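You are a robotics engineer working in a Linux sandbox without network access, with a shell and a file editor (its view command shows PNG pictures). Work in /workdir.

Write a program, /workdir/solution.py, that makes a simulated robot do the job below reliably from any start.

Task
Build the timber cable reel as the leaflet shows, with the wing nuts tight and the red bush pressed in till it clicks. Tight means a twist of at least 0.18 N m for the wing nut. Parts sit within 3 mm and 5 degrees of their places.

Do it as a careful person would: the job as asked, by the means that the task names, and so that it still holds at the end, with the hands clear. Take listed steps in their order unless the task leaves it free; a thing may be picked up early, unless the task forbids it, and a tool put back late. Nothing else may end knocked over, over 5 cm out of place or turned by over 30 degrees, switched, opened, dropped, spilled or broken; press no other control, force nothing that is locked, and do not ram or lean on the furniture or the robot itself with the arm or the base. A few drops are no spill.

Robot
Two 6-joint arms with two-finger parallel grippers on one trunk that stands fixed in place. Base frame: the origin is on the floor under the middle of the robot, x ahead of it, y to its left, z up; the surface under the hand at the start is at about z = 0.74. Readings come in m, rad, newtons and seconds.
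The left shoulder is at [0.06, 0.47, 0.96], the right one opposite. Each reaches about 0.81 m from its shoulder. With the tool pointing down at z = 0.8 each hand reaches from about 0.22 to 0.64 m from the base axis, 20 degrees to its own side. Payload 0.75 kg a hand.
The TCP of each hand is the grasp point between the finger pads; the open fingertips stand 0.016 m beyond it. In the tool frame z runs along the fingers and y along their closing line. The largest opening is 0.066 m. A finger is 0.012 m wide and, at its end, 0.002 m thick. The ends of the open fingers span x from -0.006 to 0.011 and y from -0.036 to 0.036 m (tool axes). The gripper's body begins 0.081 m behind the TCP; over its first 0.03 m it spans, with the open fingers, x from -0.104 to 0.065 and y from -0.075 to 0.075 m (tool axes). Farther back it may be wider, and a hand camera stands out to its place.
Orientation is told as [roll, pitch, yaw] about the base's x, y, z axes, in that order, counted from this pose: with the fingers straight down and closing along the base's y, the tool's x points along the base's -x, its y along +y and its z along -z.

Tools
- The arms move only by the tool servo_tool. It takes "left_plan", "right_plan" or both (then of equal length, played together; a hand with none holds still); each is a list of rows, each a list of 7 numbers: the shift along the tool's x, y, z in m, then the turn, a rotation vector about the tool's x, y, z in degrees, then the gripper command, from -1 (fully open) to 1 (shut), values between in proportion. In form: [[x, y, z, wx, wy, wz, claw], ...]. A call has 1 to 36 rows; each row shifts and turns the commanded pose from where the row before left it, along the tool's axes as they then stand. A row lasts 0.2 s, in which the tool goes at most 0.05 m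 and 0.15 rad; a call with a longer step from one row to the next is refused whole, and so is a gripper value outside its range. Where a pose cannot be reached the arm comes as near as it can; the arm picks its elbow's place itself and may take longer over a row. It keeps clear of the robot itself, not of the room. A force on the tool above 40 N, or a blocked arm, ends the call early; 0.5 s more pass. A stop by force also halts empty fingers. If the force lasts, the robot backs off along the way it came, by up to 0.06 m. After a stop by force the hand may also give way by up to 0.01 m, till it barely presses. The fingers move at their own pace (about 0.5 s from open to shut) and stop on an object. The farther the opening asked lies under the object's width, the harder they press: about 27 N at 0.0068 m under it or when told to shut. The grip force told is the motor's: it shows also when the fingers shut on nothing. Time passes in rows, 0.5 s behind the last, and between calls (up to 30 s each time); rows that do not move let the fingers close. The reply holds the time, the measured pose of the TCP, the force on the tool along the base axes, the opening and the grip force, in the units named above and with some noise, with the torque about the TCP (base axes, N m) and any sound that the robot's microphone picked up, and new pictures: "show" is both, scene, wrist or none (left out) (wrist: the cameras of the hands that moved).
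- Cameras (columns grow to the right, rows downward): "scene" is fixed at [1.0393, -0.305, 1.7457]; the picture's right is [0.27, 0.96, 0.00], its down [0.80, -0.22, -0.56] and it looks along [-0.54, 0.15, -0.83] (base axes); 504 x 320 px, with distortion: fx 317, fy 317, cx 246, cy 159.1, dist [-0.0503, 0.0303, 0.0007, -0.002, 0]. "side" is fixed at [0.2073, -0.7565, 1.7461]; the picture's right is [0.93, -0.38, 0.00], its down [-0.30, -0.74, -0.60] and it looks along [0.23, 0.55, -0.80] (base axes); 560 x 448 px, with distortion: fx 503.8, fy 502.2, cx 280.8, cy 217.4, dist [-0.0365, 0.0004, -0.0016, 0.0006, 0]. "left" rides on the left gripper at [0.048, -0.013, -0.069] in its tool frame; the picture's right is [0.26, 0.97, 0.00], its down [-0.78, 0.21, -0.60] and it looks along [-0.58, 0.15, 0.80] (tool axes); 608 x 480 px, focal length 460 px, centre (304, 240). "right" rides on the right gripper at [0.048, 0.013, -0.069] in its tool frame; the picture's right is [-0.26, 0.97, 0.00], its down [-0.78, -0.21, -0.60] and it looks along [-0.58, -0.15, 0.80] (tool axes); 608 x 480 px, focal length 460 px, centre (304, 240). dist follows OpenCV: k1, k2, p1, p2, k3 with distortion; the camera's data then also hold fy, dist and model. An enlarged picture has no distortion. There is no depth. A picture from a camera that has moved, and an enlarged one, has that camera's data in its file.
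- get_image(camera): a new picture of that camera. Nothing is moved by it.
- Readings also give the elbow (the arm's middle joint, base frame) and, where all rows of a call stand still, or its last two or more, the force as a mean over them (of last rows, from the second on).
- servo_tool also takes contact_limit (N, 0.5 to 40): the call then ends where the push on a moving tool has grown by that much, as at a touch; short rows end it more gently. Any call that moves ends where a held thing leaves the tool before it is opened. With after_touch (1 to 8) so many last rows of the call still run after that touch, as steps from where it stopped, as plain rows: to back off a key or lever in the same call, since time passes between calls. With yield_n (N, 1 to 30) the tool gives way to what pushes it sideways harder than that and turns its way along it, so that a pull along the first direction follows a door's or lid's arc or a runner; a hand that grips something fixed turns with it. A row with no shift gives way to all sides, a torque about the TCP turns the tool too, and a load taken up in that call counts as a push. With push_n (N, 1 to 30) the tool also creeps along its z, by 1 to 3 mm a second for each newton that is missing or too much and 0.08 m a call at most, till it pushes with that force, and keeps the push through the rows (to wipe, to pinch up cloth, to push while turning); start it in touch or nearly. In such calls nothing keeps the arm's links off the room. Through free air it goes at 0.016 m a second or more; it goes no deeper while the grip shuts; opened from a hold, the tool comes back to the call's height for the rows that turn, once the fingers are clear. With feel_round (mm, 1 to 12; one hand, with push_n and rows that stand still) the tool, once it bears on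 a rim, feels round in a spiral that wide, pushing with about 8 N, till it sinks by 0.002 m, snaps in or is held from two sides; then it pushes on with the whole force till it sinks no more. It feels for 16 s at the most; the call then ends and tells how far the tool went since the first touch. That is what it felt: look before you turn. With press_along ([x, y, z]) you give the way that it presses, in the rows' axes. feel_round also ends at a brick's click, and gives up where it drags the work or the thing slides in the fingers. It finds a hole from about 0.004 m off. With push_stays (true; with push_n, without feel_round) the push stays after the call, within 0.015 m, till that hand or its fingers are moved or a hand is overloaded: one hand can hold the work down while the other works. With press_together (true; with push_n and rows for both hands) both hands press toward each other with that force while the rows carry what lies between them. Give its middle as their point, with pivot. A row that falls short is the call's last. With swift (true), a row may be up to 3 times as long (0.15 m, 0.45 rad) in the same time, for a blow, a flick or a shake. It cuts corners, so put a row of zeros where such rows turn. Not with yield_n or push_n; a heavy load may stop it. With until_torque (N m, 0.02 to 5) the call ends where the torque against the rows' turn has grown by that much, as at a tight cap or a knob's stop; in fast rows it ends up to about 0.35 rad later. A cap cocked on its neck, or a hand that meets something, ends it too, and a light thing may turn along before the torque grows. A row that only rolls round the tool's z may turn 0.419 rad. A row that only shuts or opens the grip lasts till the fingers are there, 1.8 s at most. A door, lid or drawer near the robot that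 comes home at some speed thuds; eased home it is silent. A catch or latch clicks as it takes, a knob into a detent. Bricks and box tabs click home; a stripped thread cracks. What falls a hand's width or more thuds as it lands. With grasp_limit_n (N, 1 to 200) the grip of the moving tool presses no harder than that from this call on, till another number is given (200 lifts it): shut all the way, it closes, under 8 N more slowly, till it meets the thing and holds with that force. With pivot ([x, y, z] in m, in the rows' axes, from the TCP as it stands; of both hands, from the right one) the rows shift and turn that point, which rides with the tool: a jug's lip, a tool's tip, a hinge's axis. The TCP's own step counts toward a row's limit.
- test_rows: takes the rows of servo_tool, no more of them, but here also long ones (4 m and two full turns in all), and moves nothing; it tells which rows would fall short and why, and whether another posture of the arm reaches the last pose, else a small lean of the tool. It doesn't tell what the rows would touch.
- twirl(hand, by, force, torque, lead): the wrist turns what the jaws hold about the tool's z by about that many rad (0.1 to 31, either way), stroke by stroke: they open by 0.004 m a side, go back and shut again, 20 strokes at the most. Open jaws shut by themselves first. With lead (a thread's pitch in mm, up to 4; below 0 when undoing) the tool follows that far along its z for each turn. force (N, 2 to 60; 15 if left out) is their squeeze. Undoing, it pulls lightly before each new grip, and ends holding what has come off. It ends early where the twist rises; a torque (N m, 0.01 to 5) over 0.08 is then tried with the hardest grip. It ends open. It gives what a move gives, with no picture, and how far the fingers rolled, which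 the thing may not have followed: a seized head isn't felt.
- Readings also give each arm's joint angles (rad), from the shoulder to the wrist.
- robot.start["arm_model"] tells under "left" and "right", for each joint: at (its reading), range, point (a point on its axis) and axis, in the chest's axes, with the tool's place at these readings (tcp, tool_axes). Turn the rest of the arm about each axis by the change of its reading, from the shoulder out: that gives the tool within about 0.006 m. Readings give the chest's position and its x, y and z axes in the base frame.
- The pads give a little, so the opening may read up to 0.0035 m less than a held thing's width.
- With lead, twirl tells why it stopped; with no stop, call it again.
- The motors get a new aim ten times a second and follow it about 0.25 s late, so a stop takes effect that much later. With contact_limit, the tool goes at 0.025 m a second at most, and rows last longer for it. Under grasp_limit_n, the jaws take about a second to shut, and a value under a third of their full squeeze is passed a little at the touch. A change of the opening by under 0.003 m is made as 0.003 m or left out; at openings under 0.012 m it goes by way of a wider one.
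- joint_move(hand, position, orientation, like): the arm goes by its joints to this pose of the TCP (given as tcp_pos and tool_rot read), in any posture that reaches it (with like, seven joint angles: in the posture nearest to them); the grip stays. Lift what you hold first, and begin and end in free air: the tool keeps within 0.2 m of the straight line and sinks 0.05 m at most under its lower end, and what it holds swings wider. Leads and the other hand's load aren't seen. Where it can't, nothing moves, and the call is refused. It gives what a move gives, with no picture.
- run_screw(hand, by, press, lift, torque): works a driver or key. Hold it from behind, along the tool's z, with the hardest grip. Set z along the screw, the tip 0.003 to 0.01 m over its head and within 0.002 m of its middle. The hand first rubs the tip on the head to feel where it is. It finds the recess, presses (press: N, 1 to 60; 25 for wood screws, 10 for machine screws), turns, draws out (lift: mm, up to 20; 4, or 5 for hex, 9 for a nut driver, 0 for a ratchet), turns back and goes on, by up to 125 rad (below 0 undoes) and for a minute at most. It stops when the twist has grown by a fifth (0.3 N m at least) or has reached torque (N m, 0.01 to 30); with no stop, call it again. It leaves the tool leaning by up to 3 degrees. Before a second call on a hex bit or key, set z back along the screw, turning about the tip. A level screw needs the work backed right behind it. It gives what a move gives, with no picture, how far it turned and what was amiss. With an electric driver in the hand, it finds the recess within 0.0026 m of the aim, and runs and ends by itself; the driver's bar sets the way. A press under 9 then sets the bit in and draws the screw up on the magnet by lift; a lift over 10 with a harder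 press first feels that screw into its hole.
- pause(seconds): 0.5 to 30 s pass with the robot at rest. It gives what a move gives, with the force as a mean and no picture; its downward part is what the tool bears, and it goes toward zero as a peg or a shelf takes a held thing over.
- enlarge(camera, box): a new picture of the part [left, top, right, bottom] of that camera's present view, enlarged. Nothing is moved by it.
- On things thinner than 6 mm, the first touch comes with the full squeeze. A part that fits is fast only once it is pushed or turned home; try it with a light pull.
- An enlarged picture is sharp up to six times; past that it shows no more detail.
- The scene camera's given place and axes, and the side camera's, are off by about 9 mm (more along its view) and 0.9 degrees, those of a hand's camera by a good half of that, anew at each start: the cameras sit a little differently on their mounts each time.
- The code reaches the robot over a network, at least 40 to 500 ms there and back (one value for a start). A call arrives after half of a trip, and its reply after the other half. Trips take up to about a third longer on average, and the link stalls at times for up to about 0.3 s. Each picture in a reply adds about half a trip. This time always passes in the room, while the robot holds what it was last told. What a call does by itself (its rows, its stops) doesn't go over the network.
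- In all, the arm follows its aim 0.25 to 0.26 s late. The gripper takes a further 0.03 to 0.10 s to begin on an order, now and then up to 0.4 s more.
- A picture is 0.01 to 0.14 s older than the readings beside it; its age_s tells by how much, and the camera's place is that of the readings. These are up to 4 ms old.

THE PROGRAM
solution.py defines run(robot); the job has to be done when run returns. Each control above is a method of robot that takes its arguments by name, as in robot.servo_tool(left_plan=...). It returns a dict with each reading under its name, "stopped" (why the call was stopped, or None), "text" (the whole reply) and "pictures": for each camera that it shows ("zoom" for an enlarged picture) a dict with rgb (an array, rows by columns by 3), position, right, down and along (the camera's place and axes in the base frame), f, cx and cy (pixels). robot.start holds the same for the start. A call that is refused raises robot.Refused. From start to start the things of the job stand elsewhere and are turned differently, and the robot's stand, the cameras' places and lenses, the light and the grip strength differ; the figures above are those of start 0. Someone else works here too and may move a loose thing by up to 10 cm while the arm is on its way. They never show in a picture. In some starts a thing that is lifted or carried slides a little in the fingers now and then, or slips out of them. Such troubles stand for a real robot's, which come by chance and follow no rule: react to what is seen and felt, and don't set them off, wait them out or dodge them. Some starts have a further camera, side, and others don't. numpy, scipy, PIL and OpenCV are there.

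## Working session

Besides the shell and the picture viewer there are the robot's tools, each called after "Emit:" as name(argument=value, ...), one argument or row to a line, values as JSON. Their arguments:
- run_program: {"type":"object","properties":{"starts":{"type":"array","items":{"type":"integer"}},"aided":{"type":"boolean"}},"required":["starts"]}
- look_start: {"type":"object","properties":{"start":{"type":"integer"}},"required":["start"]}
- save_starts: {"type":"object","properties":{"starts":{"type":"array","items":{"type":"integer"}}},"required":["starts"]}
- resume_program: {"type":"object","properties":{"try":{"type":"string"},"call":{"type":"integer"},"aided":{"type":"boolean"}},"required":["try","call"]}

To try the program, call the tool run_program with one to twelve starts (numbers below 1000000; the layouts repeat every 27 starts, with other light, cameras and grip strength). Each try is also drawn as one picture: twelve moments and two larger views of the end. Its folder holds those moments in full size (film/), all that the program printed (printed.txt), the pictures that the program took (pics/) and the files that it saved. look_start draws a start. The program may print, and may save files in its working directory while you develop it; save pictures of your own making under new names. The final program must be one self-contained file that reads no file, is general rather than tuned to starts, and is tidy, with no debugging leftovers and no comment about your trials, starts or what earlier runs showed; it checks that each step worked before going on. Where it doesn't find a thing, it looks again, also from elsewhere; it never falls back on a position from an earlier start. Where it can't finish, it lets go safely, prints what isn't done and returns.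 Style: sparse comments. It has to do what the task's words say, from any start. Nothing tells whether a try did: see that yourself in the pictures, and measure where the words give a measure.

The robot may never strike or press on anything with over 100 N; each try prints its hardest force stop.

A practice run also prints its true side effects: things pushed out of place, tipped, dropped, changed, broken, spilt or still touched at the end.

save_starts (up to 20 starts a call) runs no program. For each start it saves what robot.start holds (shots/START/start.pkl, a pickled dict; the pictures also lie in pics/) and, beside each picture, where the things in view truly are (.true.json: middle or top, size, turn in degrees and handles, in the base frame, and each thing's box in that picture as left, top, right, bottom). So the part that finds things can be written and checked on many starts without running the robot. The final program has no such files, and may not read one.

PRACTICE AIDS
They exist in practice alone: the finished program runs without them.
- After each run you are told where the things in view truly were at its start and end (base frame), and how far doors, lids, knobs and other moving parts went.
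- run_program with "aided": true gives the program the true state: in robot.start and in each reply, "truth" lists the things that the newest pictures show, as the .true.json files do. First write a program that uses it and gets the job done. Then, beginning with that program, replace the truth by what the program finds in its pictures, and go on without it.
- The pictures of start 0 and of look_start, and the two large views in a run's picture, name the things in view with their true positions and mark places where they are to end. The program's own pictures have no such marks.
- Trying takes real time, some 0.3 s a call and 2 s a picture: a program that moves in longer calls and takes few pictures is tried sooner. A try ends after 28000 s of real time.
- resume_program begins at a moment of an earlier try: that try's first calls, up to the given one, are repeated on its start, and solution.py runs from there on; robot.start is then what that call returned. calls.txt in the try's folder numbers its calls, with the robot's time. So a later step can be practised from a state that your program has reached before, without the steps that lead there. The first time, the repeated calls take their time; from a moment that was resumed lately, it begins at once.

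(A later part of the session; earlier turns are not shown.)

```bash
cd /workdir; cat src/i_job.py; cat src/x_dev.py
```

```text
# ---------------------------------------------------------------- building

SEATS = {TUBE: [flat(0, 0, FLOOR)],
         STAVE: [flat(0, 0, FLOOR, a) @ pose(X * 72.5 * MM) for a in np.arange(22.5, 360, 45) * DEG],
         UPPER: [UPPER_SEAT],
         WASHER: [pose(rod + Z * DECK) for rod in RODS],
         NUT: [pose(rod + Z * (DECK + 4 * MM)) for rod in RODS],
         BUSH: [flat(0, 0, DECK + 8.5 * MM)]}

PATIENCE = 24
FIRST_TURN, WRIST_END, LEAD = 5.0, 2.7, PITCH / (2 * np.pi)


class Job(Site):
    def empty_seats(self, kind):
        return [seat for seat in SEATS[kind]
                if not any(other is kind and norm(at(taken) - at(seat)) < 0.01 for other, taken in self.built)]

    def next_seat(self, kind):
        """The far seats first, so that the last and tightest one is nearest to the arm."""
        def way_round(seat):
            return (bearing(at(self.reel @ seat) - at(self.reel)) - bearing(self.right.base - at(self.reel)) - 0.4) % (2 * np.pi)
        return min(self.empty_seats(kind), key=way_round)

    def fetch(self, kind, seat, turns, leaning, opening=None, grasps=None):
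        """Takes such a part in the right hand, for the seat under one of those turns; None if it is only brought nearer."""
        parts = sorted(self.placed(kind), key=lambda part: norm(part.middle - self.right.base) + 0.1 * len(part.failed))
        if not parts:
            return self.search(kind)
        goals = [(0, self.reel @ seat @ flat(0, 0, 0, turn)) for turn in turns]
        grasps = [grasp for grasp in grasps or kind.grasps if grasp.tilt < leaning]
        use = functools.partial(self.best_move, self.right, grasps=grasps, goals=goals, leaning=leaning, opening=opening)
        for part in parts:
            cost, grasp, goal = use(Room(self.heights(part)), part)
            log('fetch', kind.name, round(cost, 2))
            if cost > 3 + 1.5 * part.hops and self.shift(part, use):
                return None
            if cost < np.inf:
                seat = inv(self.reel) @ goal
                self.pick(self.right, part, grasp)
                return seat
        raise Trouble('no hand can move the %s' % kind.name)

    def aim(self, seat):
        """The tool's pose that seats the held part, by a look at both the part and the reel."""
        arm = self.right
        view = arm.look()
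        held = self.see_held(arm, view)
        return self.sight_reel(view, [held]) @ seat @ inv(arm.held)

    def insert(self, goal, depth, beyond=5 * MM, least=None):
        """Lines the part up over an opening that deep and lowers it in. True if it went home."""
        arm, foot = self.right, at(self.right.held)
        entry = moved(goal, Z * (depth - 1 * MM))
        arm.line_up(entry, foot)
        level = put(entry, foot)[2]
        entered = arm.dip(foot, level - 5 * MM, 8 * MM) < level - 2.5 * MM
        left = arm.press(goal, beyond, 0.005) if entered else depth
        log('  insert', entered, gap(arm.tool @ arm.held, goal @ arm.held) * 1e3)
        self.check_hold(arm)
        if left > (least or 3.5 * MM):
            arm.glide(moved(arm.tool, Z * (depth + 6 * MM - arm.tool[2, 3] + goal[2, 3])), 0.01)
        return left <= (least or 3.5 * MM)

    def approach(self, seat, offset, aim=None):
        """Takes the held part near its seat and aims from there."""
        arm = self.right
        for last in (False, True):
            self.go(arm, moved(self.reel @ seat @ inv(arm.held), offset), rest=1, show='wrist')
            try:
                return (aim or self.aim)(seat)
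            except Moved:
                if last:
                    raise
                self.find_reel()

    def lower_in(self, seat, offset, depth, aim=None, **options):
        arm = self.right
        goal = self.approach(seat, offset, aim)
        for along, across in ((0, 0), (0, 0), (2, 0), (-2, 0), (0, 1.5), (0, -1.5)):
            if self.insert(moved(goal, goal[:3, :3] @ (along, across, 0) * (MM, MM, 0)), depth, **options):
                return
            arm.glide(moved(goal, offset), 0.015, rest=1, show='wrist')
            goal = (aim or self.aim)(seat)
        raise Trouble('the %s does not go in' % arm.part.kind.name)

    def leave(self, seat, room=6 * MM):
        arm, part = self.right, self.right.part
        self.check_hold(arm)
        self.let_go(arm, room)
        self.record(part, seat)

    def record(self, part, seat):
        """Counts the part as built, and checks that it sits in its seat."""
        arm = self.right
        self.loose.remove(part)
        self.built.append((part.kind, seat))
        arm.opening = OPENING
        arm.follow([arm.q], rest=2, show='wrist')
        self.confirm(self.built[-1], arm.look())

    def sits(self, view, entry):
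        """Whether this picture shows the built part in its seat."""
        kind, seat = entry
        reel = self.see_reel(view)
        if reel is None or kind is UPPER:
            return reel is not None and lean_of(reel) < 0.03 and abs(reel[2, 3] - BENCH) < 3.5 * MM
        built, self.built = self.built, [other for other in self.built if other is not entry]
        seen = self.see(view, Part(kind, reel @ seat, kind.rests[0]), 2 * MM)
        self.built = built
        if seen is None:
            return False
        miss = gap(seen @ pose(kind.middle), reel @ seat @ pose(kind.middle))
        log('  sits', kind.name, miss * 1e3)
        return norm(miss[:2]) < 3 * MM and abs(miss[2]) < 3.5 * MM

    def confirm(self, entry, view):
        """Checks a built part in that picture, and if need be from other sides."""
        kind, seat = entry
        if self.sits(view, entry):
            return
        for turn in (0, 1.2, -1.2):
            view = self.view_of(self.right, put(self.reel @ seat, kind.middle), 0.22, turn)
            if view and self.sits(view, entry):
                return
        self.find_reel()
        self.built = [other for other in self.built if other is not entry]
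        raise Lost(Part(kind, self.reel @ seat, kind.rests[0]), at(self.reel @ seat))

    def inspect(self, kinds):
        """Checks that the built parts of those kinds are all still in their seats."""
        self.find_reel()
        view = self.view_of(self.right, at(self.reel) + Z * DECK, 0.26) or self.right.look()
        for entry in list(self.built):
            if entry[0] in kinds:
                self.confirm(entry, view)

    def fit_tube(self, seat):
        seat = self.fetch(TUBE, seat, TURNS, 0.6)
        if seat is not None:
            self.lower_in(seat, Z * 0.03, PLY - FLOOR)
            self.leave(seat)

    def fit_stave(self, seat):
        seat = self.fetch(STAVE, seat, [0], 0.55, 0.025)
        if seat is not None:
            self.lower_in(seat, Z * 0.022 + (self.reel @ seat)[:3, 0] * 0.014, PLY - FLOOR)
            self.leave(seat, 4 * MM)

    def aim_from_aside(self, seat):
        """Like aim, but the flange hides the reel from its own hand's camera, so the left one looks."""
        arm = self.right
        self.see_held(arm, arm.look())
        view = self.view_of(self.left, at(self.reel) + Z * 0.07, 0.36, lean=0.6, beside=True)
        if view is None:
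            return self.reel @ seat @ inv(arm.held)
        held = arm.tool @ arm.held
        fit = Fit([view], UPPER.shape, held, [4 * MM, 4 * MM, 3 * MM, 0.02, 0.02, 0.02], (10, 6, 3, 2))
        reel = self.see_reel(view, [(UPPER.shape, fit.T)])
        log('  aside', round(fit.share, 2), fit.seen, gap(fit.T, held) * 1e3)
        snap('aside', view, [(UPPER.shape, fit.T)])
        if reel is None:
            raise Moved()
        if fit.share > 0.6:
            self.reel = moved(self.reel, (at(reel @ seat) - at(fit.T) - at(self.reel) + at(held)) * (1, 1, 0))
        return self.reel @ seat @ inv(arm.held)

    def fit_upper(self, seat):
        self.inspect([TUBE, STAVE])
        seat = self.fetch(UPPER, seat, np.arange(4) * np.pi / 2, 0.6)
        if seat is not None:
            depth = ROD_TOP - seat[2, 3]
            self.lower_in(seat, Z * (depth + 0.014), depth, self.aim_from_aside, beyond=10 * MM)
            self.leave(seat)

    def fit_washer(self, seat):
        seat = self.fetch(WASHER, seat, TURNS, 0.2)
        if seat is not None:
            self.lower_in(seat, Z * 0.04, ROD_TOP - DECK, beyond=3 * MM)
            self.leave(seat)

    def start_nut(self, seat):
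        """Sets the held nut on its rod and turns it till a light pull no longer lifts it."""
        arm = self.right
        seats = [moved(seat, Z * THREAD) @ flat(0, 0, 0, turn) for turn in TURNS]
        seat = min(seats, key=lambda seat: abs(arm.unchain(self.reel @ seat @ inv(arm.held))[5] + FIRST_TURN / 2))
        for _ in range(4):
            goal, foot = self.approach(seat, Z * 0.025), at(arm.held)
            arm.line_up(goal, foot)
            height = arm.dip(foot, put(goal, foot)[2] - 2.5 * MM, 0)
            log('  on rod', (height - put(goal, foot)[2]) * 1e3, foot * 1e3)
            arm.roll(FIRST_TURN, 0.3, until_torque=0.2)
            rep('started', arm)
            self.check_hold(arm)
            start, height = arm.q, put(arm.tool, foot)[2]
            arm.follow([arm.dipped(foot, height + 8 * MM)], bearing_on=True)
            rep('pulled', arm)
            if put(arm.tool, foot)[2] < height + 3 * MM:
                arm.follow([start], lead=0)
                return flat(*at(seat)[:2], seat[2, 3] - FIRST_TURN * LEAD, yaw_of(inv(self.reel) @ arm.tool @ arm.held))
            arm.glide(moved(arm.tool, Z * 0.015), 0.01)
        raise Trouble('the wing nut does not take the thread')

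    def fit_nut(self, seat):
        if self.fetch(NUT, seat, TURNS, 0.1, grasps=BY_BARREL) is not None:
            nut = self.right.part
            nut.begun, nut.failed = self.start_nut(seat), []
            nut.T = self.let_go(self.right)

    def by_wings(self, nut):
        """The tool's pose on the nut's wing tips that leaves the wrist the longest stroke."""
        poses = [nut.T @ flat(0, 0, 0, turn) @ BY_WINGS.T for turn in (0, np.pi)]
        return min(poses, key=lambda T: (self.right.unchain(T)[5] + WRIST_END) % (2 * np.pi))

    def wind(self, nut):
        """Runs a started nut down by its wing tips, stroke by stroke, till it is tight."""
        arm, drags = self.right, [0.06]
        seat = min(SEATS[NUT], key=lambda seat: norm(at(seat) - at(nut.begun)))
        nut.T, arm.opening = self.reel @ nut.begun, BY_WINGS.opening
        self.go(arm, self.by_wings(nut) @ BACK, rest=1, show='wrist')
        view = arm.look()
        nut.T = self.sight_reel(view) @ nut.begun
        for stroke in range(24):
            seen = self.see(view, nut, 4 * MM)
            if seen is None:
                self.doubt(nut, 'the wing nut is not seen on its rod')
            nut.T = nut.seated(seen, BENCH + max(nut.begun[2, 3], seat[2, 3]))
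            goal = min((nut.T @ flat(0, 0, 0, turn) @ BY_WINGS.T for turn in (0, np.pi)), key=lambda T: norm(gap(T, arm.tool)))
            if not stroke:
                arm.glide(goal, 0.015)
            arm.settle(goal, within=1.3 * MM, upright=1.8 * MM, tries=4)
            arm.grip(0)
            rep('shut', arm)
            start, tight = arm.q[5], False
            if abs(arm.width - BY_WINGS.width + 1.5 * MM) < 2 * MM:
                if arm.roll(WRIST_END - start, 0.2, until_torque=0.15):
                    drags.append(arm.twist)
                else:
                    tight = self.tighten() - np.median(drags) > 0.21
                rep('turned %.1f' % ((nut.begun[2, 3] - seat[2, 3]) * 1e3), arm)
            nut.T = nut.T @ flat(0, 0, (start - arm.q[5]) * LEAD, start - arm.q[5])
            nut.begun = flat(*at(seat)[:2], nut.T[2, 3] - BENCH, yaw_of(inv(self.reel) @ nut.T))
            arm.grip(BY_WINGS.opening)
            if tight:
                arm.glide(arm.raised(arm.tool @ BACK, 0), 0.015)
                return self.record(nut, flat(*at(seat), yaw_of(nut.begun)))
            arm.roll(arm.unchain(self.by_wings(nut))[5] - arm.bend(arm.q)[5] - arm.q[5], show='wrist')
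            view = arm.look()
        raise Trouble('the wing nut does not come tight')

    def tighten(self):
        """Turns on in small steps, till finger-tight or the fingers slip; gives the twist that was reached."""
        arm, twists = self.right, [0.0] * 3
        width, best = arm.width, 0.0
        while len(twists) < 16 and arm.q[5] < WRIST_END + 0.1 and arm.width > width - 0.5 * MM and best < 0.36:
            arm.roll(0.04)
            twists.append(arm.twist)
            best = max(best, np.mean(twists[-3:]))
        log('  tighten', twists, best)
        return best

    def fit_bush(self, seat):
        seat = self.fetch(BUSH, seat, TURNS, 0.3)
        if seat is not None:
            bush, self.right.clicked = self.right.part, False
            self.lower_in(seat, Z * 0.035, SPIGOT, beyond=2 * MM, least=4.5 * MM)
            self.check_hold(self.right)
            bush.begun, bush.failed = seat, []
            bush.T = self.let_go(self.right)

    def press_home(self, bush):
        """Presses on the bush's collar with the fingertips, harder and harder till it clicks."""
        arm, room = self.right, Room(self.heights(bush))
        if not arm.clicked:
            bush.T, arm.opening = self.reel @ bush.begun, ON_COLLAR[0].opening
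            grasp = min(ON_COLLAR, key=lambda grasp: self.access(arm, room, bush.T @ grasp.T, grasp.opening))
            self.go(arm, bush.T @ grasp.T @ BACK, rest=1, show='wrist')
            view = arm.look()
            bush.T = self.sight_reel(view) @ bush.begun
            seen = self.see(view, bush, 4 * MM)
            if seen is None or norm((at(seen) - at(bush.T))[:2]) > 4 * MM:
                self.doubt(bush, 'the bush is not seen in the hub')
            goal = bush.T @ grasp.T
            arm.line_up(moved(goal, Z * 4 * MM), np.array([PAD, 0, TIP]))
            q = arm.solve(goal, -0.06)
            for beyond in np.arange(0, 39, 6) * MM:
                going = arm.follow([arm.borne_down(q, beyond)], rest=2, bearing_on=True)
                rep('press %d' % (beyond * 1e3), arm)
                if arm.clicked or not going or arm.tool[2, 3] < goal[2, 3] - 5 * MM:
                    break
            arm.follow([arm.q], lead=0)
            arm.glide(goal @ BACK, 0.015)
            if not arm.clicked:
                raise Trouble('the bush does not click')
        self.record(bush, bush.begun)

    def doubt(self, part, why):
        """Gives a half-fitted part up for lost once it has been missed a few times."""
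        part.failed.append(why)
        raise Lost(part, part.middle) if len(part.failed) > 2 else Trouble(why)

    def search(self, kind, place=None):
        """Looks for missing parts of that kind, lying in any way: first near that place, then all over."""
        levels = [0, 7 * MM, PLY] + [DECK] * self.decked
        rounds = [(arm, target, turn) for turn in (0, 0.9, -0.9) for arm in self.arms for target in self.lookouts(arm)]
        if place is not None:
            arm = min(self.arms, key=lambda arm: norm(place - arm.base))
            rounds = [(arm, np.r_[place[:2], BENCH], turn) for turn in (0, 0.9)] + sorted(
                rounds, key=lambda look: norm(look[1] - place) + abs(look[2]))
        for arm, target, turn in rounds:
            view = self.view_of(arm, target, 0.38, turn)
            if view:
                found = find_parts([view], kind, kind.rests, BENCH + np.array(levels), None, self.on_reel(self.reel))
                self.enter(self.supported(part) for part in found)
                if not self.missing(kind):
                    return
        if not self.placed(kind):
            raise Trouble('a %s cannot be found' % kind.name)

    def supported(self, part):
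        """The part, put on the level of what lies under it."""
        flanges = [(Shape(1).bulk(cylinder(RIM_RADIUS, 0, DECK if self.decked else PLY)), self.reel)]
        flanges += [(Shape(1).bulk(cylinder(RIM_RADIUS, 0, PLY)), other.T) for other in self.placed(UPPER)]
        level = np.maximum(np.minimum(self.ground, 8 * MM), paint(flanges))[cell_of(part.middle)]
        log('  supported', part.T[2, 3] - part.rest.T[2, 3] - BENCH, level)
        part.T = part.seated(part.T, BENCH + level)
        return part

    def step(self):
        """Does the next piece of the job. False once nothing is left."""
        if self.top is None:
            self.survey()
            return True
        if not self.built and norm((at(self.reel) - self.right.base)[:2]) > WITHIN_REACH:
            self.bring_near()
            return True
        for part in self.loose:
            if part.begun is not None:
                (self.wind if part.kind is NUT else self.press_home)(part)
                return True
        steps = self.fit_tube, self.fit_stave, self.fit_upper, self.fit_washer, self.fit_nut, self.fit_bush
        for kind, fit in zip(KINDS, steps):
            if self.empty_seats(kind):
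                if kind not in (TUBE, UPPER) or not self.free_hemmed_in():
                    fit(self.next_seat(kind))
                return True
        self.inspect([UPPER, NUT, BUSH])
        return False

    def put_away(self, arm):
        """Sets down what the hand holds, at a free place."""
        part, room = arm.part, Room(self.heights(arm.part))
        goals = [(cost + (rest is not part.kind.rests[0]), flat(*spot, yaw) @ rest.T, rest)
                 for cost, spot in self.spots(part, {arm}) for yaw in TURNS for rest in {part.kind.rests[0], part.rest}]
        goals = [(cost + self.access(arm, room, goal @ inv(arm.held), arm.grasp.opening), goal, rest) for cost, goal, rest in goals]
        cost, goal, rest = min(goals, key=lambda goal: goal[0], default=[np.inf] * 3)
        if cost == np.inf:
            raise Trouble('there is no room to set the %s down' % part.kind.name)
        self.set_down(arm, goal, rest)

    def withdraw(self, arm):
        """Opens an empty hand and draws it back, if it is among things."""
        if arm.part is None and Room(self.heights()).over(np.vstack(hand_at(arm.tool, arm.width)), 10) < 0.02:
            arm.grip(min(max(arm.width + 0.012, arm.opening), OPENING))
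            with contextlib.suppress(Trouble):
                arm.glide(arm.raised(arm.tool @ BACK, 0), 0.015)

    def recover(self, trouble):
        """Gets the hands clear and finds out how things stand."""
        for arm in self.arms:
            self.withdraw(arm)
        if isinstance(trouble, Lost) and trouble.part in self.loose:
            self.loose.remove(trouble.part)
        if isinstance(trouble, Moved):
            self.find_reel()
        for arm in self.arms:
            if arm.part is not None:
                self.put_away(arm)
        if isinstance(trouble, Lost):
            self.search(trouble.part.kind, trouble.place)

    def work(self):
        """Goes on till the reel is built, or till many steps in a row have brought it no further."""
        trouble, most, idle = None, 0, 0
        while idle < PATIENCE:
            try:
                if trouble:
                    self.recover(trouble)
                    trouble = None
                if not self.step():
                    return None
            except (Trouble, self.robot.Refused) as error:
                log('TROUBLE', repr(error))
                trouble = error
            most, idle = max(most, len(self.built)), (idle + 1) * (len(self.built) <= most)
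        return trouble or Trouble('no step brings the job any further')

    def finish(self):
        """Lets go of anything held and takes the hands clear."""
        for action in (self.lay_down, self.withdraw, self.park):
            for arm in self.arms:
                with contextlib.suppress(Trouble, self.robot.Refused):
                    action(arm)

    def lay_down(self, arm):
        if arm.part is not None:
            try:
                self.put_away(arm)
            finally:
                if arm.part is not None:
                    cargo = put(arm.tool @ arm.held, arm.part.kind.skin)
                    arm.touch_down(moved(arm.tool, -Z * Room(self.heights(arm.part)).over(cargo, 2)))
                    self.let_go(arm)

    def undone(self):
        left = [(len(self.empty_seats(kind)), kind.name) for kind in KINDS]
        return ', '.join('%d x %s' % pair for pair in left if pair[0]) or 'the last check'

import sys, os, pickle, gzip, time, traceback
sys.path.insert(0, '/workdir/dev')
from hook import Logged
DEV = {}
def log(*a):
    r = DEV['robot']
    print('%d %.0f' % (r.n, r.clock), *a, file=DEV['f'], flush=True)
def snap(tag, view, items, others=(), arm=None):
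    if arm is not None:
        pickle.dump(dict(n=DEV['robot'].n, jpg=cv2.imencode('.jpg', view.rgb, [1, 97])[1], f=view.f, side=arm.side, q=view.q, error=arm.error, load=view.load, width=view.width, lens=arm.lens,
            kind=KINDS.index(arm.part.kind), grasp=arm.part.kind.grasps.index(arm.grasp), held=arm.held, truth=arm.reply.get('truth')), DEV['hf']); DEV['hf'].flush()
    img = np.ascontiguousarray(view.rgb[..., ::-1]).copy()
    img = cv2.resize(img, None, fx=1.5, fy=1.5, interpolation=cv2.INTER_CUBIC)
    for k, (s, T) in enumerate(items):
        for u in view.project(put(T, view.edges(s, T, others if k == 0 else ())[0])):
            cv2.circle(img, tuple(int(x) for x in np.round(((u + .5) * 1.5 - .5) * 16)), 16, [(0, 0, 255), (0, 255, 0)][k % 2], -1, cv2.LINE_AA, 4)
    cv2.putText(img, '%d %s' % (DEV['robot'].n, tag), (5, 22), 0, .8, (0, 255, 255), 2)
    os.makedirs('snaps', exist_ok=True)
    cv2.imwrite('snaps/%04d_%s.jpg' % (DEV['robot'].n, tag), img, [1, 85])
    DEV.setdefault('views', {})[DEV['robot'].n] = 1
    pickle.dump((DEV['robot'].n, tag, view.arm and (view.arm.side, view.arm.error, view.load), [T for _, T in items]), DEV['sf']); DEV['sf'].flush()
def rep(tag, arm):
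    if tag in ('shut',): return
    r = arm.reply
    log('   ', tag, 'p', at(arm.tool) * 1e3, 'q6 %.3f' % r['right_joint angles'][6], 'w %.1f' % (r['right_width'] * 1e3), 'F', r['right_contact_force'], 'Tz', r['right_wrist_torque'][2], r['stopped'], r.get('sound', ''), 'sl', arm.slack * 1e3,
          [(t['centre'], t['tilt'], t['yaw']) for t in r.get('truth', []) if ('nut' in t['name'] or 'bush' in t['name']) and t['centre'][2] > .85] if r['pictures'] else '')
def _ids():
    d = {}
    for i, k in enumerate(KINDS):
        d['k%d' % i] = k; d['s%d' % i] = k.shape
        for j, r in enumerate(k.rests): d['r%d_%d' % (i, j)] = r
        for j, g in enumerate(k.grasps): d['g%d_%d' % (i, j)] = g
    for c in (Job, Arm, Part, Bench, View): d['c' + c.__name__] = c
    return d
def save(job, name):
    ids = {id(v): k for k, v in _ids().items()}; ids[id(job.robot)] = 'robot'
    class P(pickle.Pickler):
        def persistent_id(s, o): return ids.get(id(o))
    keep = [(a, a.reply, a.looked) for a in job.arms]
    for a in job.arms: a.reply = {k: ({} if k == 'pictures' else v) for k, v in a.reply.items()}; a.looked = None
    b = job.bench; job.bench = copy.copy(b)
    job.bench.plain, job.bench.white, job.bench.shown = (x.astype(np.float16) for x in (b.plain, b.white, b.shown))
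    os.makedirs('ck', exist_ok=True)
    with gzip.open(name, 'wb', 1) as f: P(f, 2).dump(job)
    job.bench = b
    for a, r, l in keep: a.reply, a.looked = r, l
def restore(name, robot):
    ids = _ids(); ids['robot'] = robot
    class U(pickle.Unpickler):
        def persistent_load(s, k): return ids[k]
    job = U(gzip.open(name)).load()
    b = job.bench; b.plain, b.white, b.shown = (x.astype(float) for x in (b.plain, b.white, b.shown))
    return job
class Fake:
    def __init__(s, robot):
        s.start = pickle.load(open('/workdir/shots/0/start.pkl', 'rb'))
def run(robot):
    np.set_printoptions(precision=1, suppress=True, linewidth=190)
    resumed = robot.start['clock'] > 0
    n0 = 0
    if resumed:
        import glob
        key = np.array([robot.start['right_tcp_pos'][i] + robot.start['left_tcp_pos'][i] for i in (0, 1)])
        print('key', key * 1e3, robot.start['clock'])
        want = open('/workdir/dev/resume.txt').read().split()
        name = glob.glob('/workdir/runs/%s/ck/%04d_*.pkl' % (want[0], int(want[1])))[0]
        print(name)
        n0 = int(os.path.basename(name).split('_')[0])
    robot = Logged(robot, n0)
    DEV.update(robot=robot, f=open('dbg.txt', 'w'), sf=open('snaps.pkl', 'wb'), hf=open('held.pkl', 'wb'))
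    if resumed:
        job = restore(name, robot); log('resumed', name)
        for a in job.arms: a.read(robot.start)
        for p in job.loose:
            for k, v in Part(p.kind, p.T, p.rest).__dict__.items(): p.__dict__.setdefault(k, v)
        for k, v in Job(Fake(robot)).__dict__.items(): job.__dict__.setdefault(k, v)
    else:
        job = Job(robot)
    step = job.step
    def stepped():
        r = robot.last
        if job.top is not None and 'right_tcp_pos' in r and 'left_tcp_pos' in r:
            del job.step
            save(job, 'ck/%04d_%.4f_%.4f.pkl' % (robot.n, r['right_tcp_pos'][0] + r['left_tcp_pos'][0], r['right_tcp_pos'][1] + r['left_tcp_pos'][1]))
            job.step = stepped
        log('=== step', len(job.built), 'cpu', round(time.process_time()), 'pics', robot.npic)
        return step()
    job.step = stepped
    try:
        if 'experiment' in globals(): experiment(job)
        else:
            trouble = job.work()
            job.finish()
            print('Not done: %s (%s).' % (job.undone(), trouble) if trouble else 'The reel is built.')
    except BaseException:
        log(traceback.format_exc()); print(traceback.format_exc()[-300:])
    print('built', len(job.built), 'calls', robot.n, 'pics', robot.npic, 'cpu', round(time.process_time()), 'clock', robot.clock)
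```

```bash
cd /workdir; cat src/f_site.py; cat src/d_parts.py
```

```text
# ---------------------------------------------------------------- finding parts

WORK_LOW, WORK_HIGH = np.array([0.14, -0.84]), np.array([0.9, 0.76])


class Part:
    """A loose part and where it was seen."""

    def __init__(self, kind, T, rest, score=1.0):
        self.kind, self.T, self.rest, self.score = kind, T, rest, score
        self.failed, self.hops, self.begun = [], 0, None

    @property
    def middle(self):
        return put(self.T, self.kind.middle)

    @property
    def support(self):
        return (self.T @ inv(self.rest.T))[2, 3]

    def variants(self):
        """Its pose, turned and rolled as far as an outline seen from above leaves open."""
        middle = pose(self.kind.middle)
        rolls = [self.T @ flat(0, 0, 0, roll) @ middle for roll in self.rest.rolls]
        return [nudge(T, np.r_[np.zeros(5), yaw]) @ inv(middle) for T in rolls for yaw in self.rest.play]

    def seated(self, seen, support):
        """The resting pose on that support which is nearest to a seen pose."""
        R = seen[:3, :3] @ self.rest.T[:3, :3].T
        T = flat(0, 0, support, np.arctan2(R[1, 0] - R[0, 1], R[0, 0] + R[1, 1])) @ self.rest.T
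        return moved(T, (put(seen, self.kind.middle) - put(T, self.kind.middle)) * (1, 1, 0))


def from_above(view, image, low, cell, size, z):
    """The image laid on the level z, with rows along x and columns along y."""
    R, t = view.camera[:3, :3].T, np.r_[low, z] - view.eye
    K = np.array([[view.f, 0, view.centre[0]], [0, view.f, view.centre[1]], [0, 0, 1]])
    H = K @ R @ np.stack([Y * cell, X * cell, t], 1)
    rows, columns = np.ogrid[:size[0], :size[1]]
    ahead = H[2, 0] * columns + H[2, 1] * rows + H[2, 2] > 0.02
    laid = cv2.warpPerspective(image, H, (int(size[1]), int(size[0])), flags=cv2.INTER_LINEAR | cv2.WARP_INVERSE_MAP)
    return laid * (ahead[..., None] if laid.ndim == 3 else ahead)


def outline_matches(view, kind, rest, support, window=None, count=6):
    """Poses at which a top of this outline is brighter than what lies round it."""
    cell, z = np.clip(rest.extent / 16, 1 * MM, 3 * MM), support + rest.level
    reach = 1.25 * (view.eye[2] - z)
    border = view.on_level(np.array([(0, 0), (1, 0), (0, 1), (1, 1)]) * view.size, z)[:, :2]
    low = np.max([WORK_LOW, view.eye[:2] - reach, border.min(0) - kind.radius] + ([window[0]] if window else []), 0)
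    high = np.min([WORK_HIGH, view.eye[:2] + reach, border.max(0) + kind.radius] + ([window[1]] if window else []), 0)
    size = ((high - low) / cell).astype(int)
    if size.min() < 20:
        return []
    bright = np.log(view.rgb.max(2).astype(np.float32) + 12)
    laid = blur(from_above(view, blur(bright, max(0.5, 0.4 * cell * view.f / reach)), low, cell, size, z), 0.7)
    slope = np.stack([cv2.Sobel(laid, cv2.CV_32F, *d, scale=0.125) for d in ((0, 1), (1, 0))], -1)
    shown = cv2.erode(from_above(view, view.open, low, cell, size, z).astype(np.float32), np.ones((3, 3)))
    slope = blur(slope * (shown / (np.linalg.norm(slope, axis=2) + 0.03))[..., None], 0.9)
    half = int(rest.extent / cell) + 2
    scores = []
    for yaw in rest.yaws:
        R = rot(Z * yaw)
        kernel = np.zeros((2 * half + 1, 2 * half + 1, 2), np.float32)
        spots = np.round((rest.outline.points @ R.T)[:, :2] / cell).astype(int) + half
        np.add.at(kernel, tuple(spots.T), (np.cross(Z, rest.outline.along) @ R.T)[:, :2] / len(spots))
        scores.append(sum(cv2.filter2D(slope[..., k], -1, kernel[..., k], borderType=cv2.BORDER_CONSTANT) for k in (0, 1)))
    best = np.max(scores, axis=0)
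    peaks = np.argwhere((best > 0.33) & (best == cv2.dilate(best, np.ones((half + 1,) * 2))))
    peaks = sorted(map(tuple, peaks), key=lambda peak: -best[peak])[:count]
    return [(flat(*(low + np.array(peak) * cell), support, rest.yaws[np.argmax([s[peak] for s in scores])]) @ rest.T,
             float(best[peak])) for peak in peaks]


def wooden_discs(view):
    """Middles of the flanges without a blue hub, for a camera whose pose is only roughly known."""
    cell = 8 * MM
    size = ((WORK_HIGH - WORK_LOW) / cell).astype(int)
    wood, blue, shown = (from_above(view, blur(mask, 1.5), WORK_LOW, cell, size, BENCH + PLY).astype(np.float32)
                         for mask in (view.hue('wood'), view.hue('blue'), view.open))
    radii = np.hypot(*np.ogrid[-20:21, -20:21]) * cell

    def share(mask, zone):
        kernel = (zone / zone.sum()).astype(np.float32)
        return cv2.filter2D(mask, -1, kernel) / np.maximum(cv2.filter2D(shown, -1, kernel), 0.6)

    score = share(wood, radii < 0.112) - share(wood, (radii > 0.13) & (radii < 0.16)) - 10 * share(blue, radii < 0.06)
    peaks = np.argwhere((score > 0.55) & (score == cv2.dilate(score, np.ones((25, 25)))))
    return [(score[tuple(peak)], flat(*(WORK_LOW + peak * cell), BENCH)) for peak in peaks]


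def has_colour(view, kind, rest, T):
    """Whether the top of the part, at that pose, has the colour that it should."""
    top = rest.outline.points + np.cross(Z, rest.outline.along) * min(rest.extent / 9, 3 * MM) + Z * rest.level
    points = put(T @ inv(rest.T), top)
    uv = view.project(points[view.shows(points)])
    if len(uv) < 0.5 * len(points):
        return False
    if kind is UPPER:
        hub = view.project(put(T, polygon(16.5 * MM, 31 * MM, 20)))
        return sample(view.hue('blue'), hub).mean() > 0.3
    wood, pale, red, blue = (sample(view.hue(name), uv) for name in ('wood', 'pale', 'red', 'blue'))
    return {'wood': np.maximum(wood, pale).mean() > 0.6, 'red': red.mean() > 0.6,
            'steel': (wood + red + blue).mean() < 0.5}[kind.colour]


def find_parts(views, kind, rests, supports, window=None, others=()):
    """The parts of that kind in the pictures, the surest first."""
    found = []
    for view in views:
        for rest, support in itertools.product(rests, supports):
            for T, match in outline_matches(view, kind, rest, support, window, kind.count + 2):
                if has_colour(view, kind, rest, T):
                    T = best_pose([view], kind.shape, Part(kind, T, rest).variants(), square(2 * MM, 1 * MM), 2, others)[1]
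                    fit = Fit([view], kind.shape, T, [4 * MM, 4 * MM, 3 * MM, 0.015, 0.015, 0.1], (5, 3, 2), others)
                    part = Part(kind, fit.T, rest, match * fit.share)
                    part.T = part.seated(fit.T, support)
                    found += [part] * (part.score > 0.3 and fit.seen > 20)
        view.shed()
    parts, apart = [], min(kind.radius, 16 * MM) * 1.1
    for part in sorted(found, key=lambda part: -part.score):
        twin = next((other for other in parts if norm((other.middle - part.middle)[:2]) < apart), None)
        if twin is None:
            parts.append(part)
        elif twin.rest is part.rest and norm(twin.middle - part.middle) < 6 * MM:
            twin.score += 0.15 * part.score
    return sorted(parts, key=lambda part: -part.score)


# ---------------------------------------------------------------- the bench and what stands on it

CELL = 2 * MM
TRUNK_EDGE = np.array([0.189, 0.854])
GRID = np.round((WORK_HIGH - WORK_LOW) / CELL).astype(int)
CELLS = np.stack(np.meshgrid(*(WORK_LOW[k] + np.arange(GRID[k]) * CELL for k in (0, 1)), indexing='ij'), -1)
RACK = Shape(1).bulk(box((-93, 93), (-111, 111), (0, 6))).bulk(box((-79, 79), (-96, 96), (0, 20)))
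BOARD_TOP = 8 * MM
BOARD = Shape(1).bulk(box((-24, 81), (-111, 111), (0, 8)))
for across in (-0.09, -0.03, 0.03, 0.09):
    BOARD.bulk(cylinder(7 * MM, 0, 15.5 * MM) + Y * across).bulk(cylinder(3 * MM, 0, 14.5 * MM) + (0.06, across, 0))


def cell_of(points):
    index = np.minimum(np.maximum((np.asarray(points)[..., :2] - WORK_LOW) / CELL + 0.5, 0), GRID - 1).astype(int)
    return index[..., 0], index[..., 1]


def grown(image, radius):
    n = 2 * int(round(radius / CELL)) + 1
    return cv2.dilate(image, cv2.getStructuringElement(cv2.MORPH_ELLIPSE, (n, n)))


def depth_in(mask):
    return cv2.distanceTransform(mask.astype(np.uint8), cv2.DIST_L2, 5) * CELL


def largest(mask):
    count, labels, stats, _ = cv2.connectedComponentsWithStats(mask.astype(np.uint8))
    return labels == 1 + np.argmax(stats[1:, 4]) if count > 1 else mask


def distance_to(point):
    return np.linalg.norm(CELLS - point[:2], axis=2)


def paint(things):
    """The height over the bench of (shape, pose) pairs."""
    heights = np.zeros(GRID, np.float32)
    hulls = [put(T, hull) for shape, T in things for hull in shape.hulls]
    for hull in sorted(hulls, key=lambda hull: hull[:, 2].max()):
        outline = np.round((hull[:, 1::-1] - WORK_LOW[::-1]) / CELL * 16).astype(np.int32)
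        cv2.fillConvexPoly(heights, cv2.convexHull(outline), float(hull[:, 2].max() - BENCH), shift=4)
    return heights


class Bench:
    """Where the bench top was seen, and how high the leaflet stands."""

    def __init__(self):
        self.plain, self.white, self.shown = (np.zeros(GRID) for _ in range(3))
        self.tints = {}

    def laid(self, view):
        colours = from_above(view, blur(view.rgb, 1.5), WORK_LOW, CELL, GRID, BENCH)
        near = distance_to(view.eye) < 1.3 * (view.eye[2] - BENCH)
        r, g, b = np.moveaxis(np.log(blur(colours, 1.0) + 4), 2, 0)
        return np.stack([g - r, g - b], -1), g, near & (from_above(view, view.open, WORK_LOW, CELL, GRID, BENCH) > 0.99)

    def learn_tint(self, views, flange):
        """The bench's colour for one camera, from round the lower flange."""
        ring = np.abs(distance_to(at(flange)) - 0.145) < 0.012
        samples = np.vstack([tint[ring & shown] for tint, _, shown in map(self.laid, views)])
        counts = [(np.abs(samples - tint).max(1) < 0.03).sum() for tint in samples[::50]]
        self.tints[views[0].arm] = samples[::50][np.argmax(counts)]

    def add(self, view):
        tint, light, shown = self.laid(view)
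        off = np.abs(tint - self.tints[view.arm]).max(2)
        if (shown & (off < 0.05)).sum() > 1500:
            light = light - np.median(light[shown & (off < 0.05)])
            self.plain += shown & (off < 0.06) & (light > -0.55) & (light < 0.35)
            self.white += shown & (off < 0.3) & (light > 0.3)
            self.shown += shown

    def top(self, footprints):
        """The cells that are bench, given those on which known things stand."""
        known = (self.plain > 0) | (grown(footprints.astype(np.uint8), 10 * MM) > 0)
        return largest(depth_in(depth_in(~known) < 6 * MM) > 10 * MM)

    def leaflet(self, top):
        flanked = (np.cumsum(top, axis=1) > 0) & (np.cumsum(top[:, ::-1], axis=1) > 0)[:, ::-1]
        paper = largest(depth_in((self.white > 0.3 * self.shown) & ~top & flanked) > 8 * MM)
        behind = np.cumsum(grown(paper.astype(np.uint8), 12 * MM), axis=0) > 0
        return np.minimum(np.cumsum(behind & ~top, axis=0) * CELL * 3.5, 0.34).astype(np.float32) * ~top


class Room:
    """The room that a hand has above a map of heights."""

    def __init__(self, heights):
        self.layers = {margin: grown(heights, margin * MM) + BENCH for margin in (2, 6, 10, 20)}

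    def over(self, points, margin):
        return float((points[:, 2] - self.layers[margin][cell_of(points)]).min())

    def cost(self, T, opening):
        """How tight it is for the hand at T; infinite where it would touch."""
        tips, body = hand_at(T, opening)
        if self.over(tips, 2) < -0.4 * MM or self.over(body, 6) < 3 * MM:
            return np.inf
        return (0.8 * (self.over(tips, 6) < -0.4 * MM) + 0.2 * (self.over(tips, 10) < -0.4 * MM)
                + 0.6 * (self.over(body, 10) < 8 * MM) + 0.2 * (self.over(body, 20) < 14 * MM))


def meets_trunk(T, opening, margin=0.0):
    return T[0, 3] < 0.46 and (np.vstack(hand_at(T, opening))[:, ::2] < TRUNK_EDGE + margin).all(1).any()


def hand_at(T, opening):
    return (put(T, np.vstack(fingers(FINGER_SKIN, opening))),
            put(T, np.vstack([PALM_SKIN] + fingers(KNUCKLE_SKIN, opening))))


# ---------------------------------------------------------------- the hand

HALF_TIP = 4.8 * MM
KNUCKLE = np.array([(-32, 0, -45), (-32, 11, -45), (21, 3, -45), (21, 28, -45)]) * MM
FINGER = np.vstack([box((-0.85, 8.7), (0, 1.65), (15.7,)), KNUCKLE])
FINGER_SHADE = np.vstack([FINGER, KNUCKLE - Z * 17 * MM])


def fingers(points, width):
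    return [(points + Y * width / 2) * (1, side, 1) for side in (-1, 1)]


def skin(corners, step):
    """Points on the faces of a convex body."""
    found = []
    for a, b, c in corners[ConvexHull(corners).simplices]:
        n = int(max(norm(b - a), norm(c - a), norm(c - b)) / step * 1.5) + 1
        found += [a + (b - a) * i / n + (c - a) * j / n for i in range(n + 1) for j in range(n + 1 - i)]
    found = np.vstack([corners, found])
    return found[np.union1d(np.arange(len(corners)), np.unique(np.round(found / step), axis=0, return_index=True)[1])]


def finger_edges():
    """The outline of the open fingers' ends, as their own camera sees it."""
    shape = Shape(2 * MM)
    ends = np.array([(9, 1.65, 15.7), (15.15, 14.4, -14.3), (-1, 0, 15.7), (-11.15, 2.67, -14.3), (9, 0, 15.7)]) * MM
    for points in fingers(ends, OPENING):
        shape.line(points[0], points[1]).line(points[2], points[3]).line(points[2], points[4], 1 * MM)
    return shape, np.vstack(fingers(ends[[2, 4]], OPENING))


FINGER_EDGES, FINGER_TIPS = finger_edges()
FINGER_SKIN = skin(FINGER, 4 * MM)
PALM_SKIN = np.vstack([skin(piece, 12 * MM) for piece in (
    box((-27, 17), (-75, 75), (-75, -105)), box((38, 64), (-36, 36), (-68, -100)),
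    box((-112, -30), (-30, 30), (-96, -145)), cylinder(42 * MM, -0.24, -0.1))])
KNUCKLE_SKIN = skin(box((-28, 21), (0, 24), (-45, -75)), 10 * MM)


class Grasp:
    """The tool's pose on a part, with the pads on contact and the fingertips bite beyond it."""

    def __init__(self, contact, closing, pointing, width, bite, room=6 * MM, cost=0.0, aside=0.0):
        R = np.stack([np.cross(closing, pointing), closing, pointing], 1)
        self.T = pose(contact - R @ (PAD + aside, 0, TIP - bite), R)
        self.contact, self.width, self.cost = np.asarray(contact, float), width, cost
        self.opening = min(width + 2 * room, OPENING)
        self.tilt = float(np.arccos(np.clip(-pointing[2], -1, 1)))


def low_grasp(contact, closing, down, tilt, width, depth, **more):
    """A leaning grasp whose lowest fingertip corner is that deep under the contact."""
    s, c, off = abs(np.sin(tilt)), np.cos(tilt), HALF_TIP * max(1 - abs(tilt) / 0.7, 0)
    return Grasp(contact, closing, rot(closing * tilt) @ down, width, depth * c - off * s,
                 aside=np.sign(tilt) * (off * c + depth * s - HALF_TIP), **more)


def fan(closings, tilts):
    """Closing and pointing directions, leaning from straight down about the closing line."""
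    return [(n, rot(n * tilt * DEG) @ -Z, tilt * DEG) for n in closings for tilt in tilts]


AROUND = [heading(a) for a in np.arange(0, 360, 30) * DEG]


# ---------------------------------------------------------------- the parts (origins at their feet)

PLY, FLOOR, ROD_TOP = 16 * MM, 7 * MM, 126 * MM
DECK = 114 * MM
RIM_RADIUS = 120.25 * MM
THREAD, PITCH, SPIGOT = 6.7 * MM, 1.25 * MM, 7.5 * MM
RODS = polygon(56 * MM, 0, 4, np.pi / 4)


class Rest:
    """A way to lie on a flat top, with the outline seen from above at that level."""

    def __init__(self, T, level, outlines, span=0, step=15, play=None, rolls=(0,)):
        self.T, self.level, self.yaws = T, level, np.arange(0, span or 1, step) * DEG
        self.play, self.rolls = np.array(play or ((-12, -6, 0, 6, 12) if span else (0,))) * DEG, np.array(rolls) * DEG
        self.extent = float(np.linalg.norm(outlines[0][:, :2], axis=1).max())
        self.outline = Shape(max(1.2 * MM, self.extent / 30))
        for corners in outlines:
            self.outline.loop(corners * (1, 1, 0))


class Kind:
    def __init__(self, name, count, shape, colour, weight, rests, grasps, is_round=False, close_up=None):
        self.name, self.count, self.shape, self.colour, self.weight = name, count, shape, colour, weight
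        self.rests, self.grasps, self.is_round, self.close_up = rests, grasps, is_round, close_up or shape
        corners = np.vstack(shape.hulls)
        self.middle = (corners.min(0) + corners.max(0)) / 2
        self.radius = float(np.linalg.norm(corners - self.middle, axis=1).max())
        self.skin = np.vstack([skin(hull, max(8 * MM, self.radius / 6)) for hull in shape.hulls])


def annulus(outer, inner):
    return [polygon(outer, 0, 24), polygon(inner, 0, 16)[::-1]]


def oblong(length, width):
    return [np.array([(1, 1, 0), (-1, 1, 0), (-1, -1, 0), (1, -1, 0)]) * (length, width, 0) / 2]


def octagon(apothem, z):
    return polygon(apothem / np.cos(np.pi / 8), z, 8)


def rod_end(shape, rod, low, top):
    return shape.ring(2.8 * MM, top, rod, 1.2 * MM).drum(3.9 * MM, low, top - 3 * MM, rod).bulk(
        cylinder(4 * MM, low, top) + rod)


def lower_flange():
    shape = Shape(7 * MM).ring(RIM_RADIUS, PLY, step=4 * MM).ring(83.3 * MM, PLY).loop(octagon(61.9 * MM, PLY))
    shape.ring(81.4 * MM, 13.8 * MM, facing=(-1, 0.7)).ring(81.4 * MM, FLOOR, facing=(-1, -0.15))
    shape.loop(octagon(63.8 * MM, 13.8 * MM), facing=(1, 0.7)).loop(octagon(63.8 * MM, FLOOR), facing=(1, -0.15))
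    shape.ring(14.5 * MM, PLY, step=4 * MM).ring(10.4 * MM, FLOOR, step=4 * MM, facing=(-1, 0))
    for rod in RODS:
        rod_end(shape, rod, 99 * MM, ROD_TOP).drum(3.9 * MM, PLY, 99 * MM, rod, sides=False)
    return shape.bulk(cylinder(RIM_RADIUS, 0, PLY))


def upper_flange():
    shape = Shape(3 * MM).ring(RIM_RADIUS, PLY, step=5 * MM).ring(RIM_RADIUS, 0.3 * MM, step=8 * MM, facing=(1, -0.1))
    shape.ring(20 * MM, 31.6 * MM).ring(13.25 * MM, 31.6 * MM).ring(20 * MM, PLY, facing=(1, -0.1))
    arrow = np.array([(-24, 99.8), (8, 99.8), (8, 105), (26, 97), (8, 89), (8, 94.2), (-24, 94.2)])
    for k, rod in enumerate(RODS):
        shape.ring(4.6 * MM, PLY, rod, 1.5 * MM)
        shape.loop(put(flat(0, 0, PLY, k * np.pi / 2), np.c_[arrow, np.zeros(7)] * MM), 6 * MM)
    shape.drum(20 * MM, PLY, 31.6 * MM).drum(RIM_RADIUS, 0, PLY, sides=False)
    grasps = [Grasp(Z * 25 * MM, n, a, 40 * MM, 6.5 * MM - 5 * MM * abs(tilt), 9 * MM)
              for n, a, tilt in fan(AROUND, (0, -15, 15, 30))]
    rest = Rest(np.eye(4), PLY, [polygon(RIM_RADIUS, 0, 48)], play=range(-45, 45, 3))
    return Kind('upper flange', 1, shape, 'wood', 3.5, [rest], grasps)


def tube():
    length = 114 * MM
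    shape = Shape(5 * MM).drum(12.9 * MM, 0, length).ring(12.9 * MM, 0.7 * MM, step=3 * MM, facing=(1, -0.1))
    for z, up in ((length, 1), (0, -1)):
        shape.ring(12.2 * MM, z, step=2 * MM, facing=(0, up)).ring(10.4 * MM, z, step=2 * MM, facing=(0, up))
    rests = [Rest(np.eye(4), length, [polygon(10 * MM, 0, 24)[::-1]]),
             Rest(pose((-length / 2, 0, 13 * MM), rot(Y * np.pi / 2)), 13 * MM, oblong(length, 24 * MM), 180, 5)]
    grasps = [Grasp(Z * (length - 12 * MM), n, a, 26 * MM, 8 * MM, 8 * MM)
              for n, a, _ in fan(AROUND, (0, -15, 15, -30, 30, -45, 45, -60, 60, -75, 75))]
    return Kind('tube', 1, shape, 'steel', 1.0, rests, grasps, True)


def stave_profile(inset, z):
    a = np.linspace(-1, 1, 9) * np.arcsin((30.4 * MM - 1.2 * inset) / (81.5 * MM - inset))
    back = [heading(b) * (81.5 * MM - inset) - X * 73.05 * MM for b in a]
    face = [np.array([inset - 8.45 * MM, side * (26.05 * MM - 0.67 * inset), 0]) for side in (1, -1)]
    return np.array(back + face) + Z * z


def stave():
    """Its x points out of the reel, through the rounded back."""
    top, shoulder, foot = stave_profile(0.65 * MM, 0.1), stave_profile(0, 98.4 * MM), stave_profile(0, 1.2 * MM)
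    shape = Shape(4 * MM).loop(top, 2.5 * MM, (-1, -0.45)).loop(shoulder, 2.5 * MM, (1, 0.45))
    close_up = Shape(2 * MM).loop(top, 1.5 * MM).loop(shoulder, 1.2 * MM, (1, 0.45))
    for version in (shape, close_up):
        version.loop(foot, facing=(1, 0)).solid(np.vstack([top, shoulder, stave_profile(0, 0)]))
        for k in (0, 8, 9, 10):
            version.line(foot[k], shoulder[k])
    rests = [Rest(np.eye(4), 99 * MM, [shoulder], 360, 10)]
    for side, level, width in ((-1, 10.5 * MM, 60 * MM), (1, 16 * MM, 52 * MM)):
        T = pose((-side * 0.05, 0, 8.1 * MM), rot(Y * side * np.pi / 2))
        rests.append(Rest(T, level, oblong(0.1, width), 180, 5))
    # Leaning forward, the hand's camera sees the stave's foot.
    grasps = [Grasp(Z * 89 * MM, n, a, 16.2 * MM, 7 * MM, cost=1.2 * (tilt <= 0))
              for n, a, tilt in fan((X, -X), range(-75, 76, 15))]
    grasps += [Grasp((2 * MM, 0, 80 * MM), n, a, 59.7 * MM, 3 * MM, cost=1.5)
               for n, a, tilt in fan((Y, -Y), range(-90, 91, 15)) if abs(tilt) > 0.7]
    return Kind('stave', 8, shape, 'wood', 0.4, rests, grasps, close_up=close_up)


def washer():
    shape = Shape(1.5 * MM).ring(11.7 * MM, 4 * MM).ring(5.15 * MM, 4 * MM).drum(12 * MM, 0, 4 * MM, sides=False)
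    shape.ring(12 * MM, 0.3 * MM, step=3 * MM, facing=(1, -0.1))
    grasps = [low_grasp(Z * 2 * MM, n, -Z, tilt, 24 * MM, 2 * MM) for n, _, tilt in fan(AROUND, (0, -15, 15, -30, 30, 40))]
    return Kind('washer', 4, shape, 'steel', 0.1, [Rest(np.eye(4), 4 * MM, annulus(11.7 * MM, 5.15 * MM))], grasps, True)


def wing_nut():
    """Its x runs along the wings."""
    wing = np.array([(7.7, 2.7), (14, 7), (17, 14), (16, 20), (12.4, 21), (5.8, 10)]) * MM
    shape = Shape(1.6 * MM).ring(7.9 * MM, 0.5 * MM).ring(7.9 * MM, 9.5 * MM).drum(7.9 * MM, 0, 10 * MM)
    shape.ring(5.1 * MM, 10 * MM, facing=(0, 1)).ring(5.1 * MM, 0, facing=(0, -1))
    for side in (-1, 1):
        faces = [np.c_[side * wing[:, 0], np.full(6, y), wing[:, 1]] for y in (-1.75 * MM, 1.75 * MM)]
        shape.solid(np.vstack(faces))
        for face in faces:
            for a, b in zip(face, face[1:]):
                shape.line(a, b)
    half = np.c_[np.vstack([(7.9 * MM, 0), wing]) - (0, 10.5 * MM), np.zeros(7)]
    lying = pose((0, -10.5 * MM, 8 * MM), rot(-X * np.pi / 2))
    rests = [Rest(np.eye(4), 10 * MM, annulus(7.7 * MM, 5.1 * MM), 180, play=range(-90, 90, 6)),
             Rest(lying, 10 * MM, [np.vstack([half, half[::-1] * (-1, 1, 1)])], 360, 15, rolls=range(-20, 21, 10))]
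    grasps = [Grasp(Z * 14.5 * MM, n, a, 34 * MM, bite * MM, 5 * MM, cost) for bite, cost in ((4.5, 0), (1.5, 1))
              for n, a, _ in fan((X, -X), range(-135, 136, 15))]
    # A lying nut that is hard to get at is taken by the barrel's ends, or slantwise.
    holds = [((0, -4.5, 5), Z, 10, 3.5, 1.5)]
    for hand in (-1, 1):
        holds += [((4 * hand, 0, 10), unit(Z + 1.11 * hand * X), 31, 4, 1.8), ((0, -4, 5), unit(Z + 1.5 * hand * X), 17.5, 2.5, 3)]
    grasps += [low_grasp(np.array(contact) * MM, side * n, Y, tilt * DEG, width * MM, depth * MM, room=5 * MM, cost=cost)
               for contact, n, width, depth, cost in holds for side in (-1, 1) for tilt in range(-45, 46, 15)]
    grasps += [Grasp(Z * 6 * MM, n, -Z, 16 * MM, 4 * MM, aside=-2 * MM) for n in (Y, -Y)]
    return Kind('wing nut', 4, shape, 'steel', 0.1, rests, grasps)


def bush():
    top = 14.5 * MM
    shape = Shape(2.5 * MM).ring(19.2 * MM, top).ring(10 * MM, top, facing=(0, 1)).drum(19.2 * MM, 7.5 * MM, top)
    shape.ring(19.2 * MM, 7.5 * MM, facing=(1, -0.1)).drum(12.8 * MM, 0, 7.5 * MM, sides=False)
    grasps = [Grasp(Z * 11.5 * MM, n, a, 38.4 * MM, 3 * MM, 7 * MM) for n, a, _ in fan(AROUND, (0, -15, 15, -30, 30, 45))]
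    return Kind('bush', 1, shape, 'red', 0.1, [Rest(np.eye(4), top, annulus(19.2 * MM, 10 * MM))], grasps, True)


RIM = Shape(5 * MM).ring(RIM_RADIUS, PLY)
OUTLINE = Shape(5 * MM).ring(RIM_RADIUS, PLY, facing=(-1, 0)).ring(RIM_RADIUS, 0.5 * MM, facing=(1, 0))
LOWER = lower_flange()
KINDS = TUBE, STAVE, UPPER, WASHER, NUT, BUSH = tube(), stave(), upper_flange(), washer(), wing_nut(), bush()
SMALL = WASHER, NUT, BUSH
BY_BARREL = NUT.grasps[-2:]
ON_COLLAR = [Grasp(Z * 14.5 * MM, n, -Z, 27 * MM, 0, 0) for n in AROUND]
BY_WINGS = Grasp(Z * 14.5 * MM, X, -Z, 34 * MM, 6.5 * MM, 5 * MM, aside=-PAD)
```

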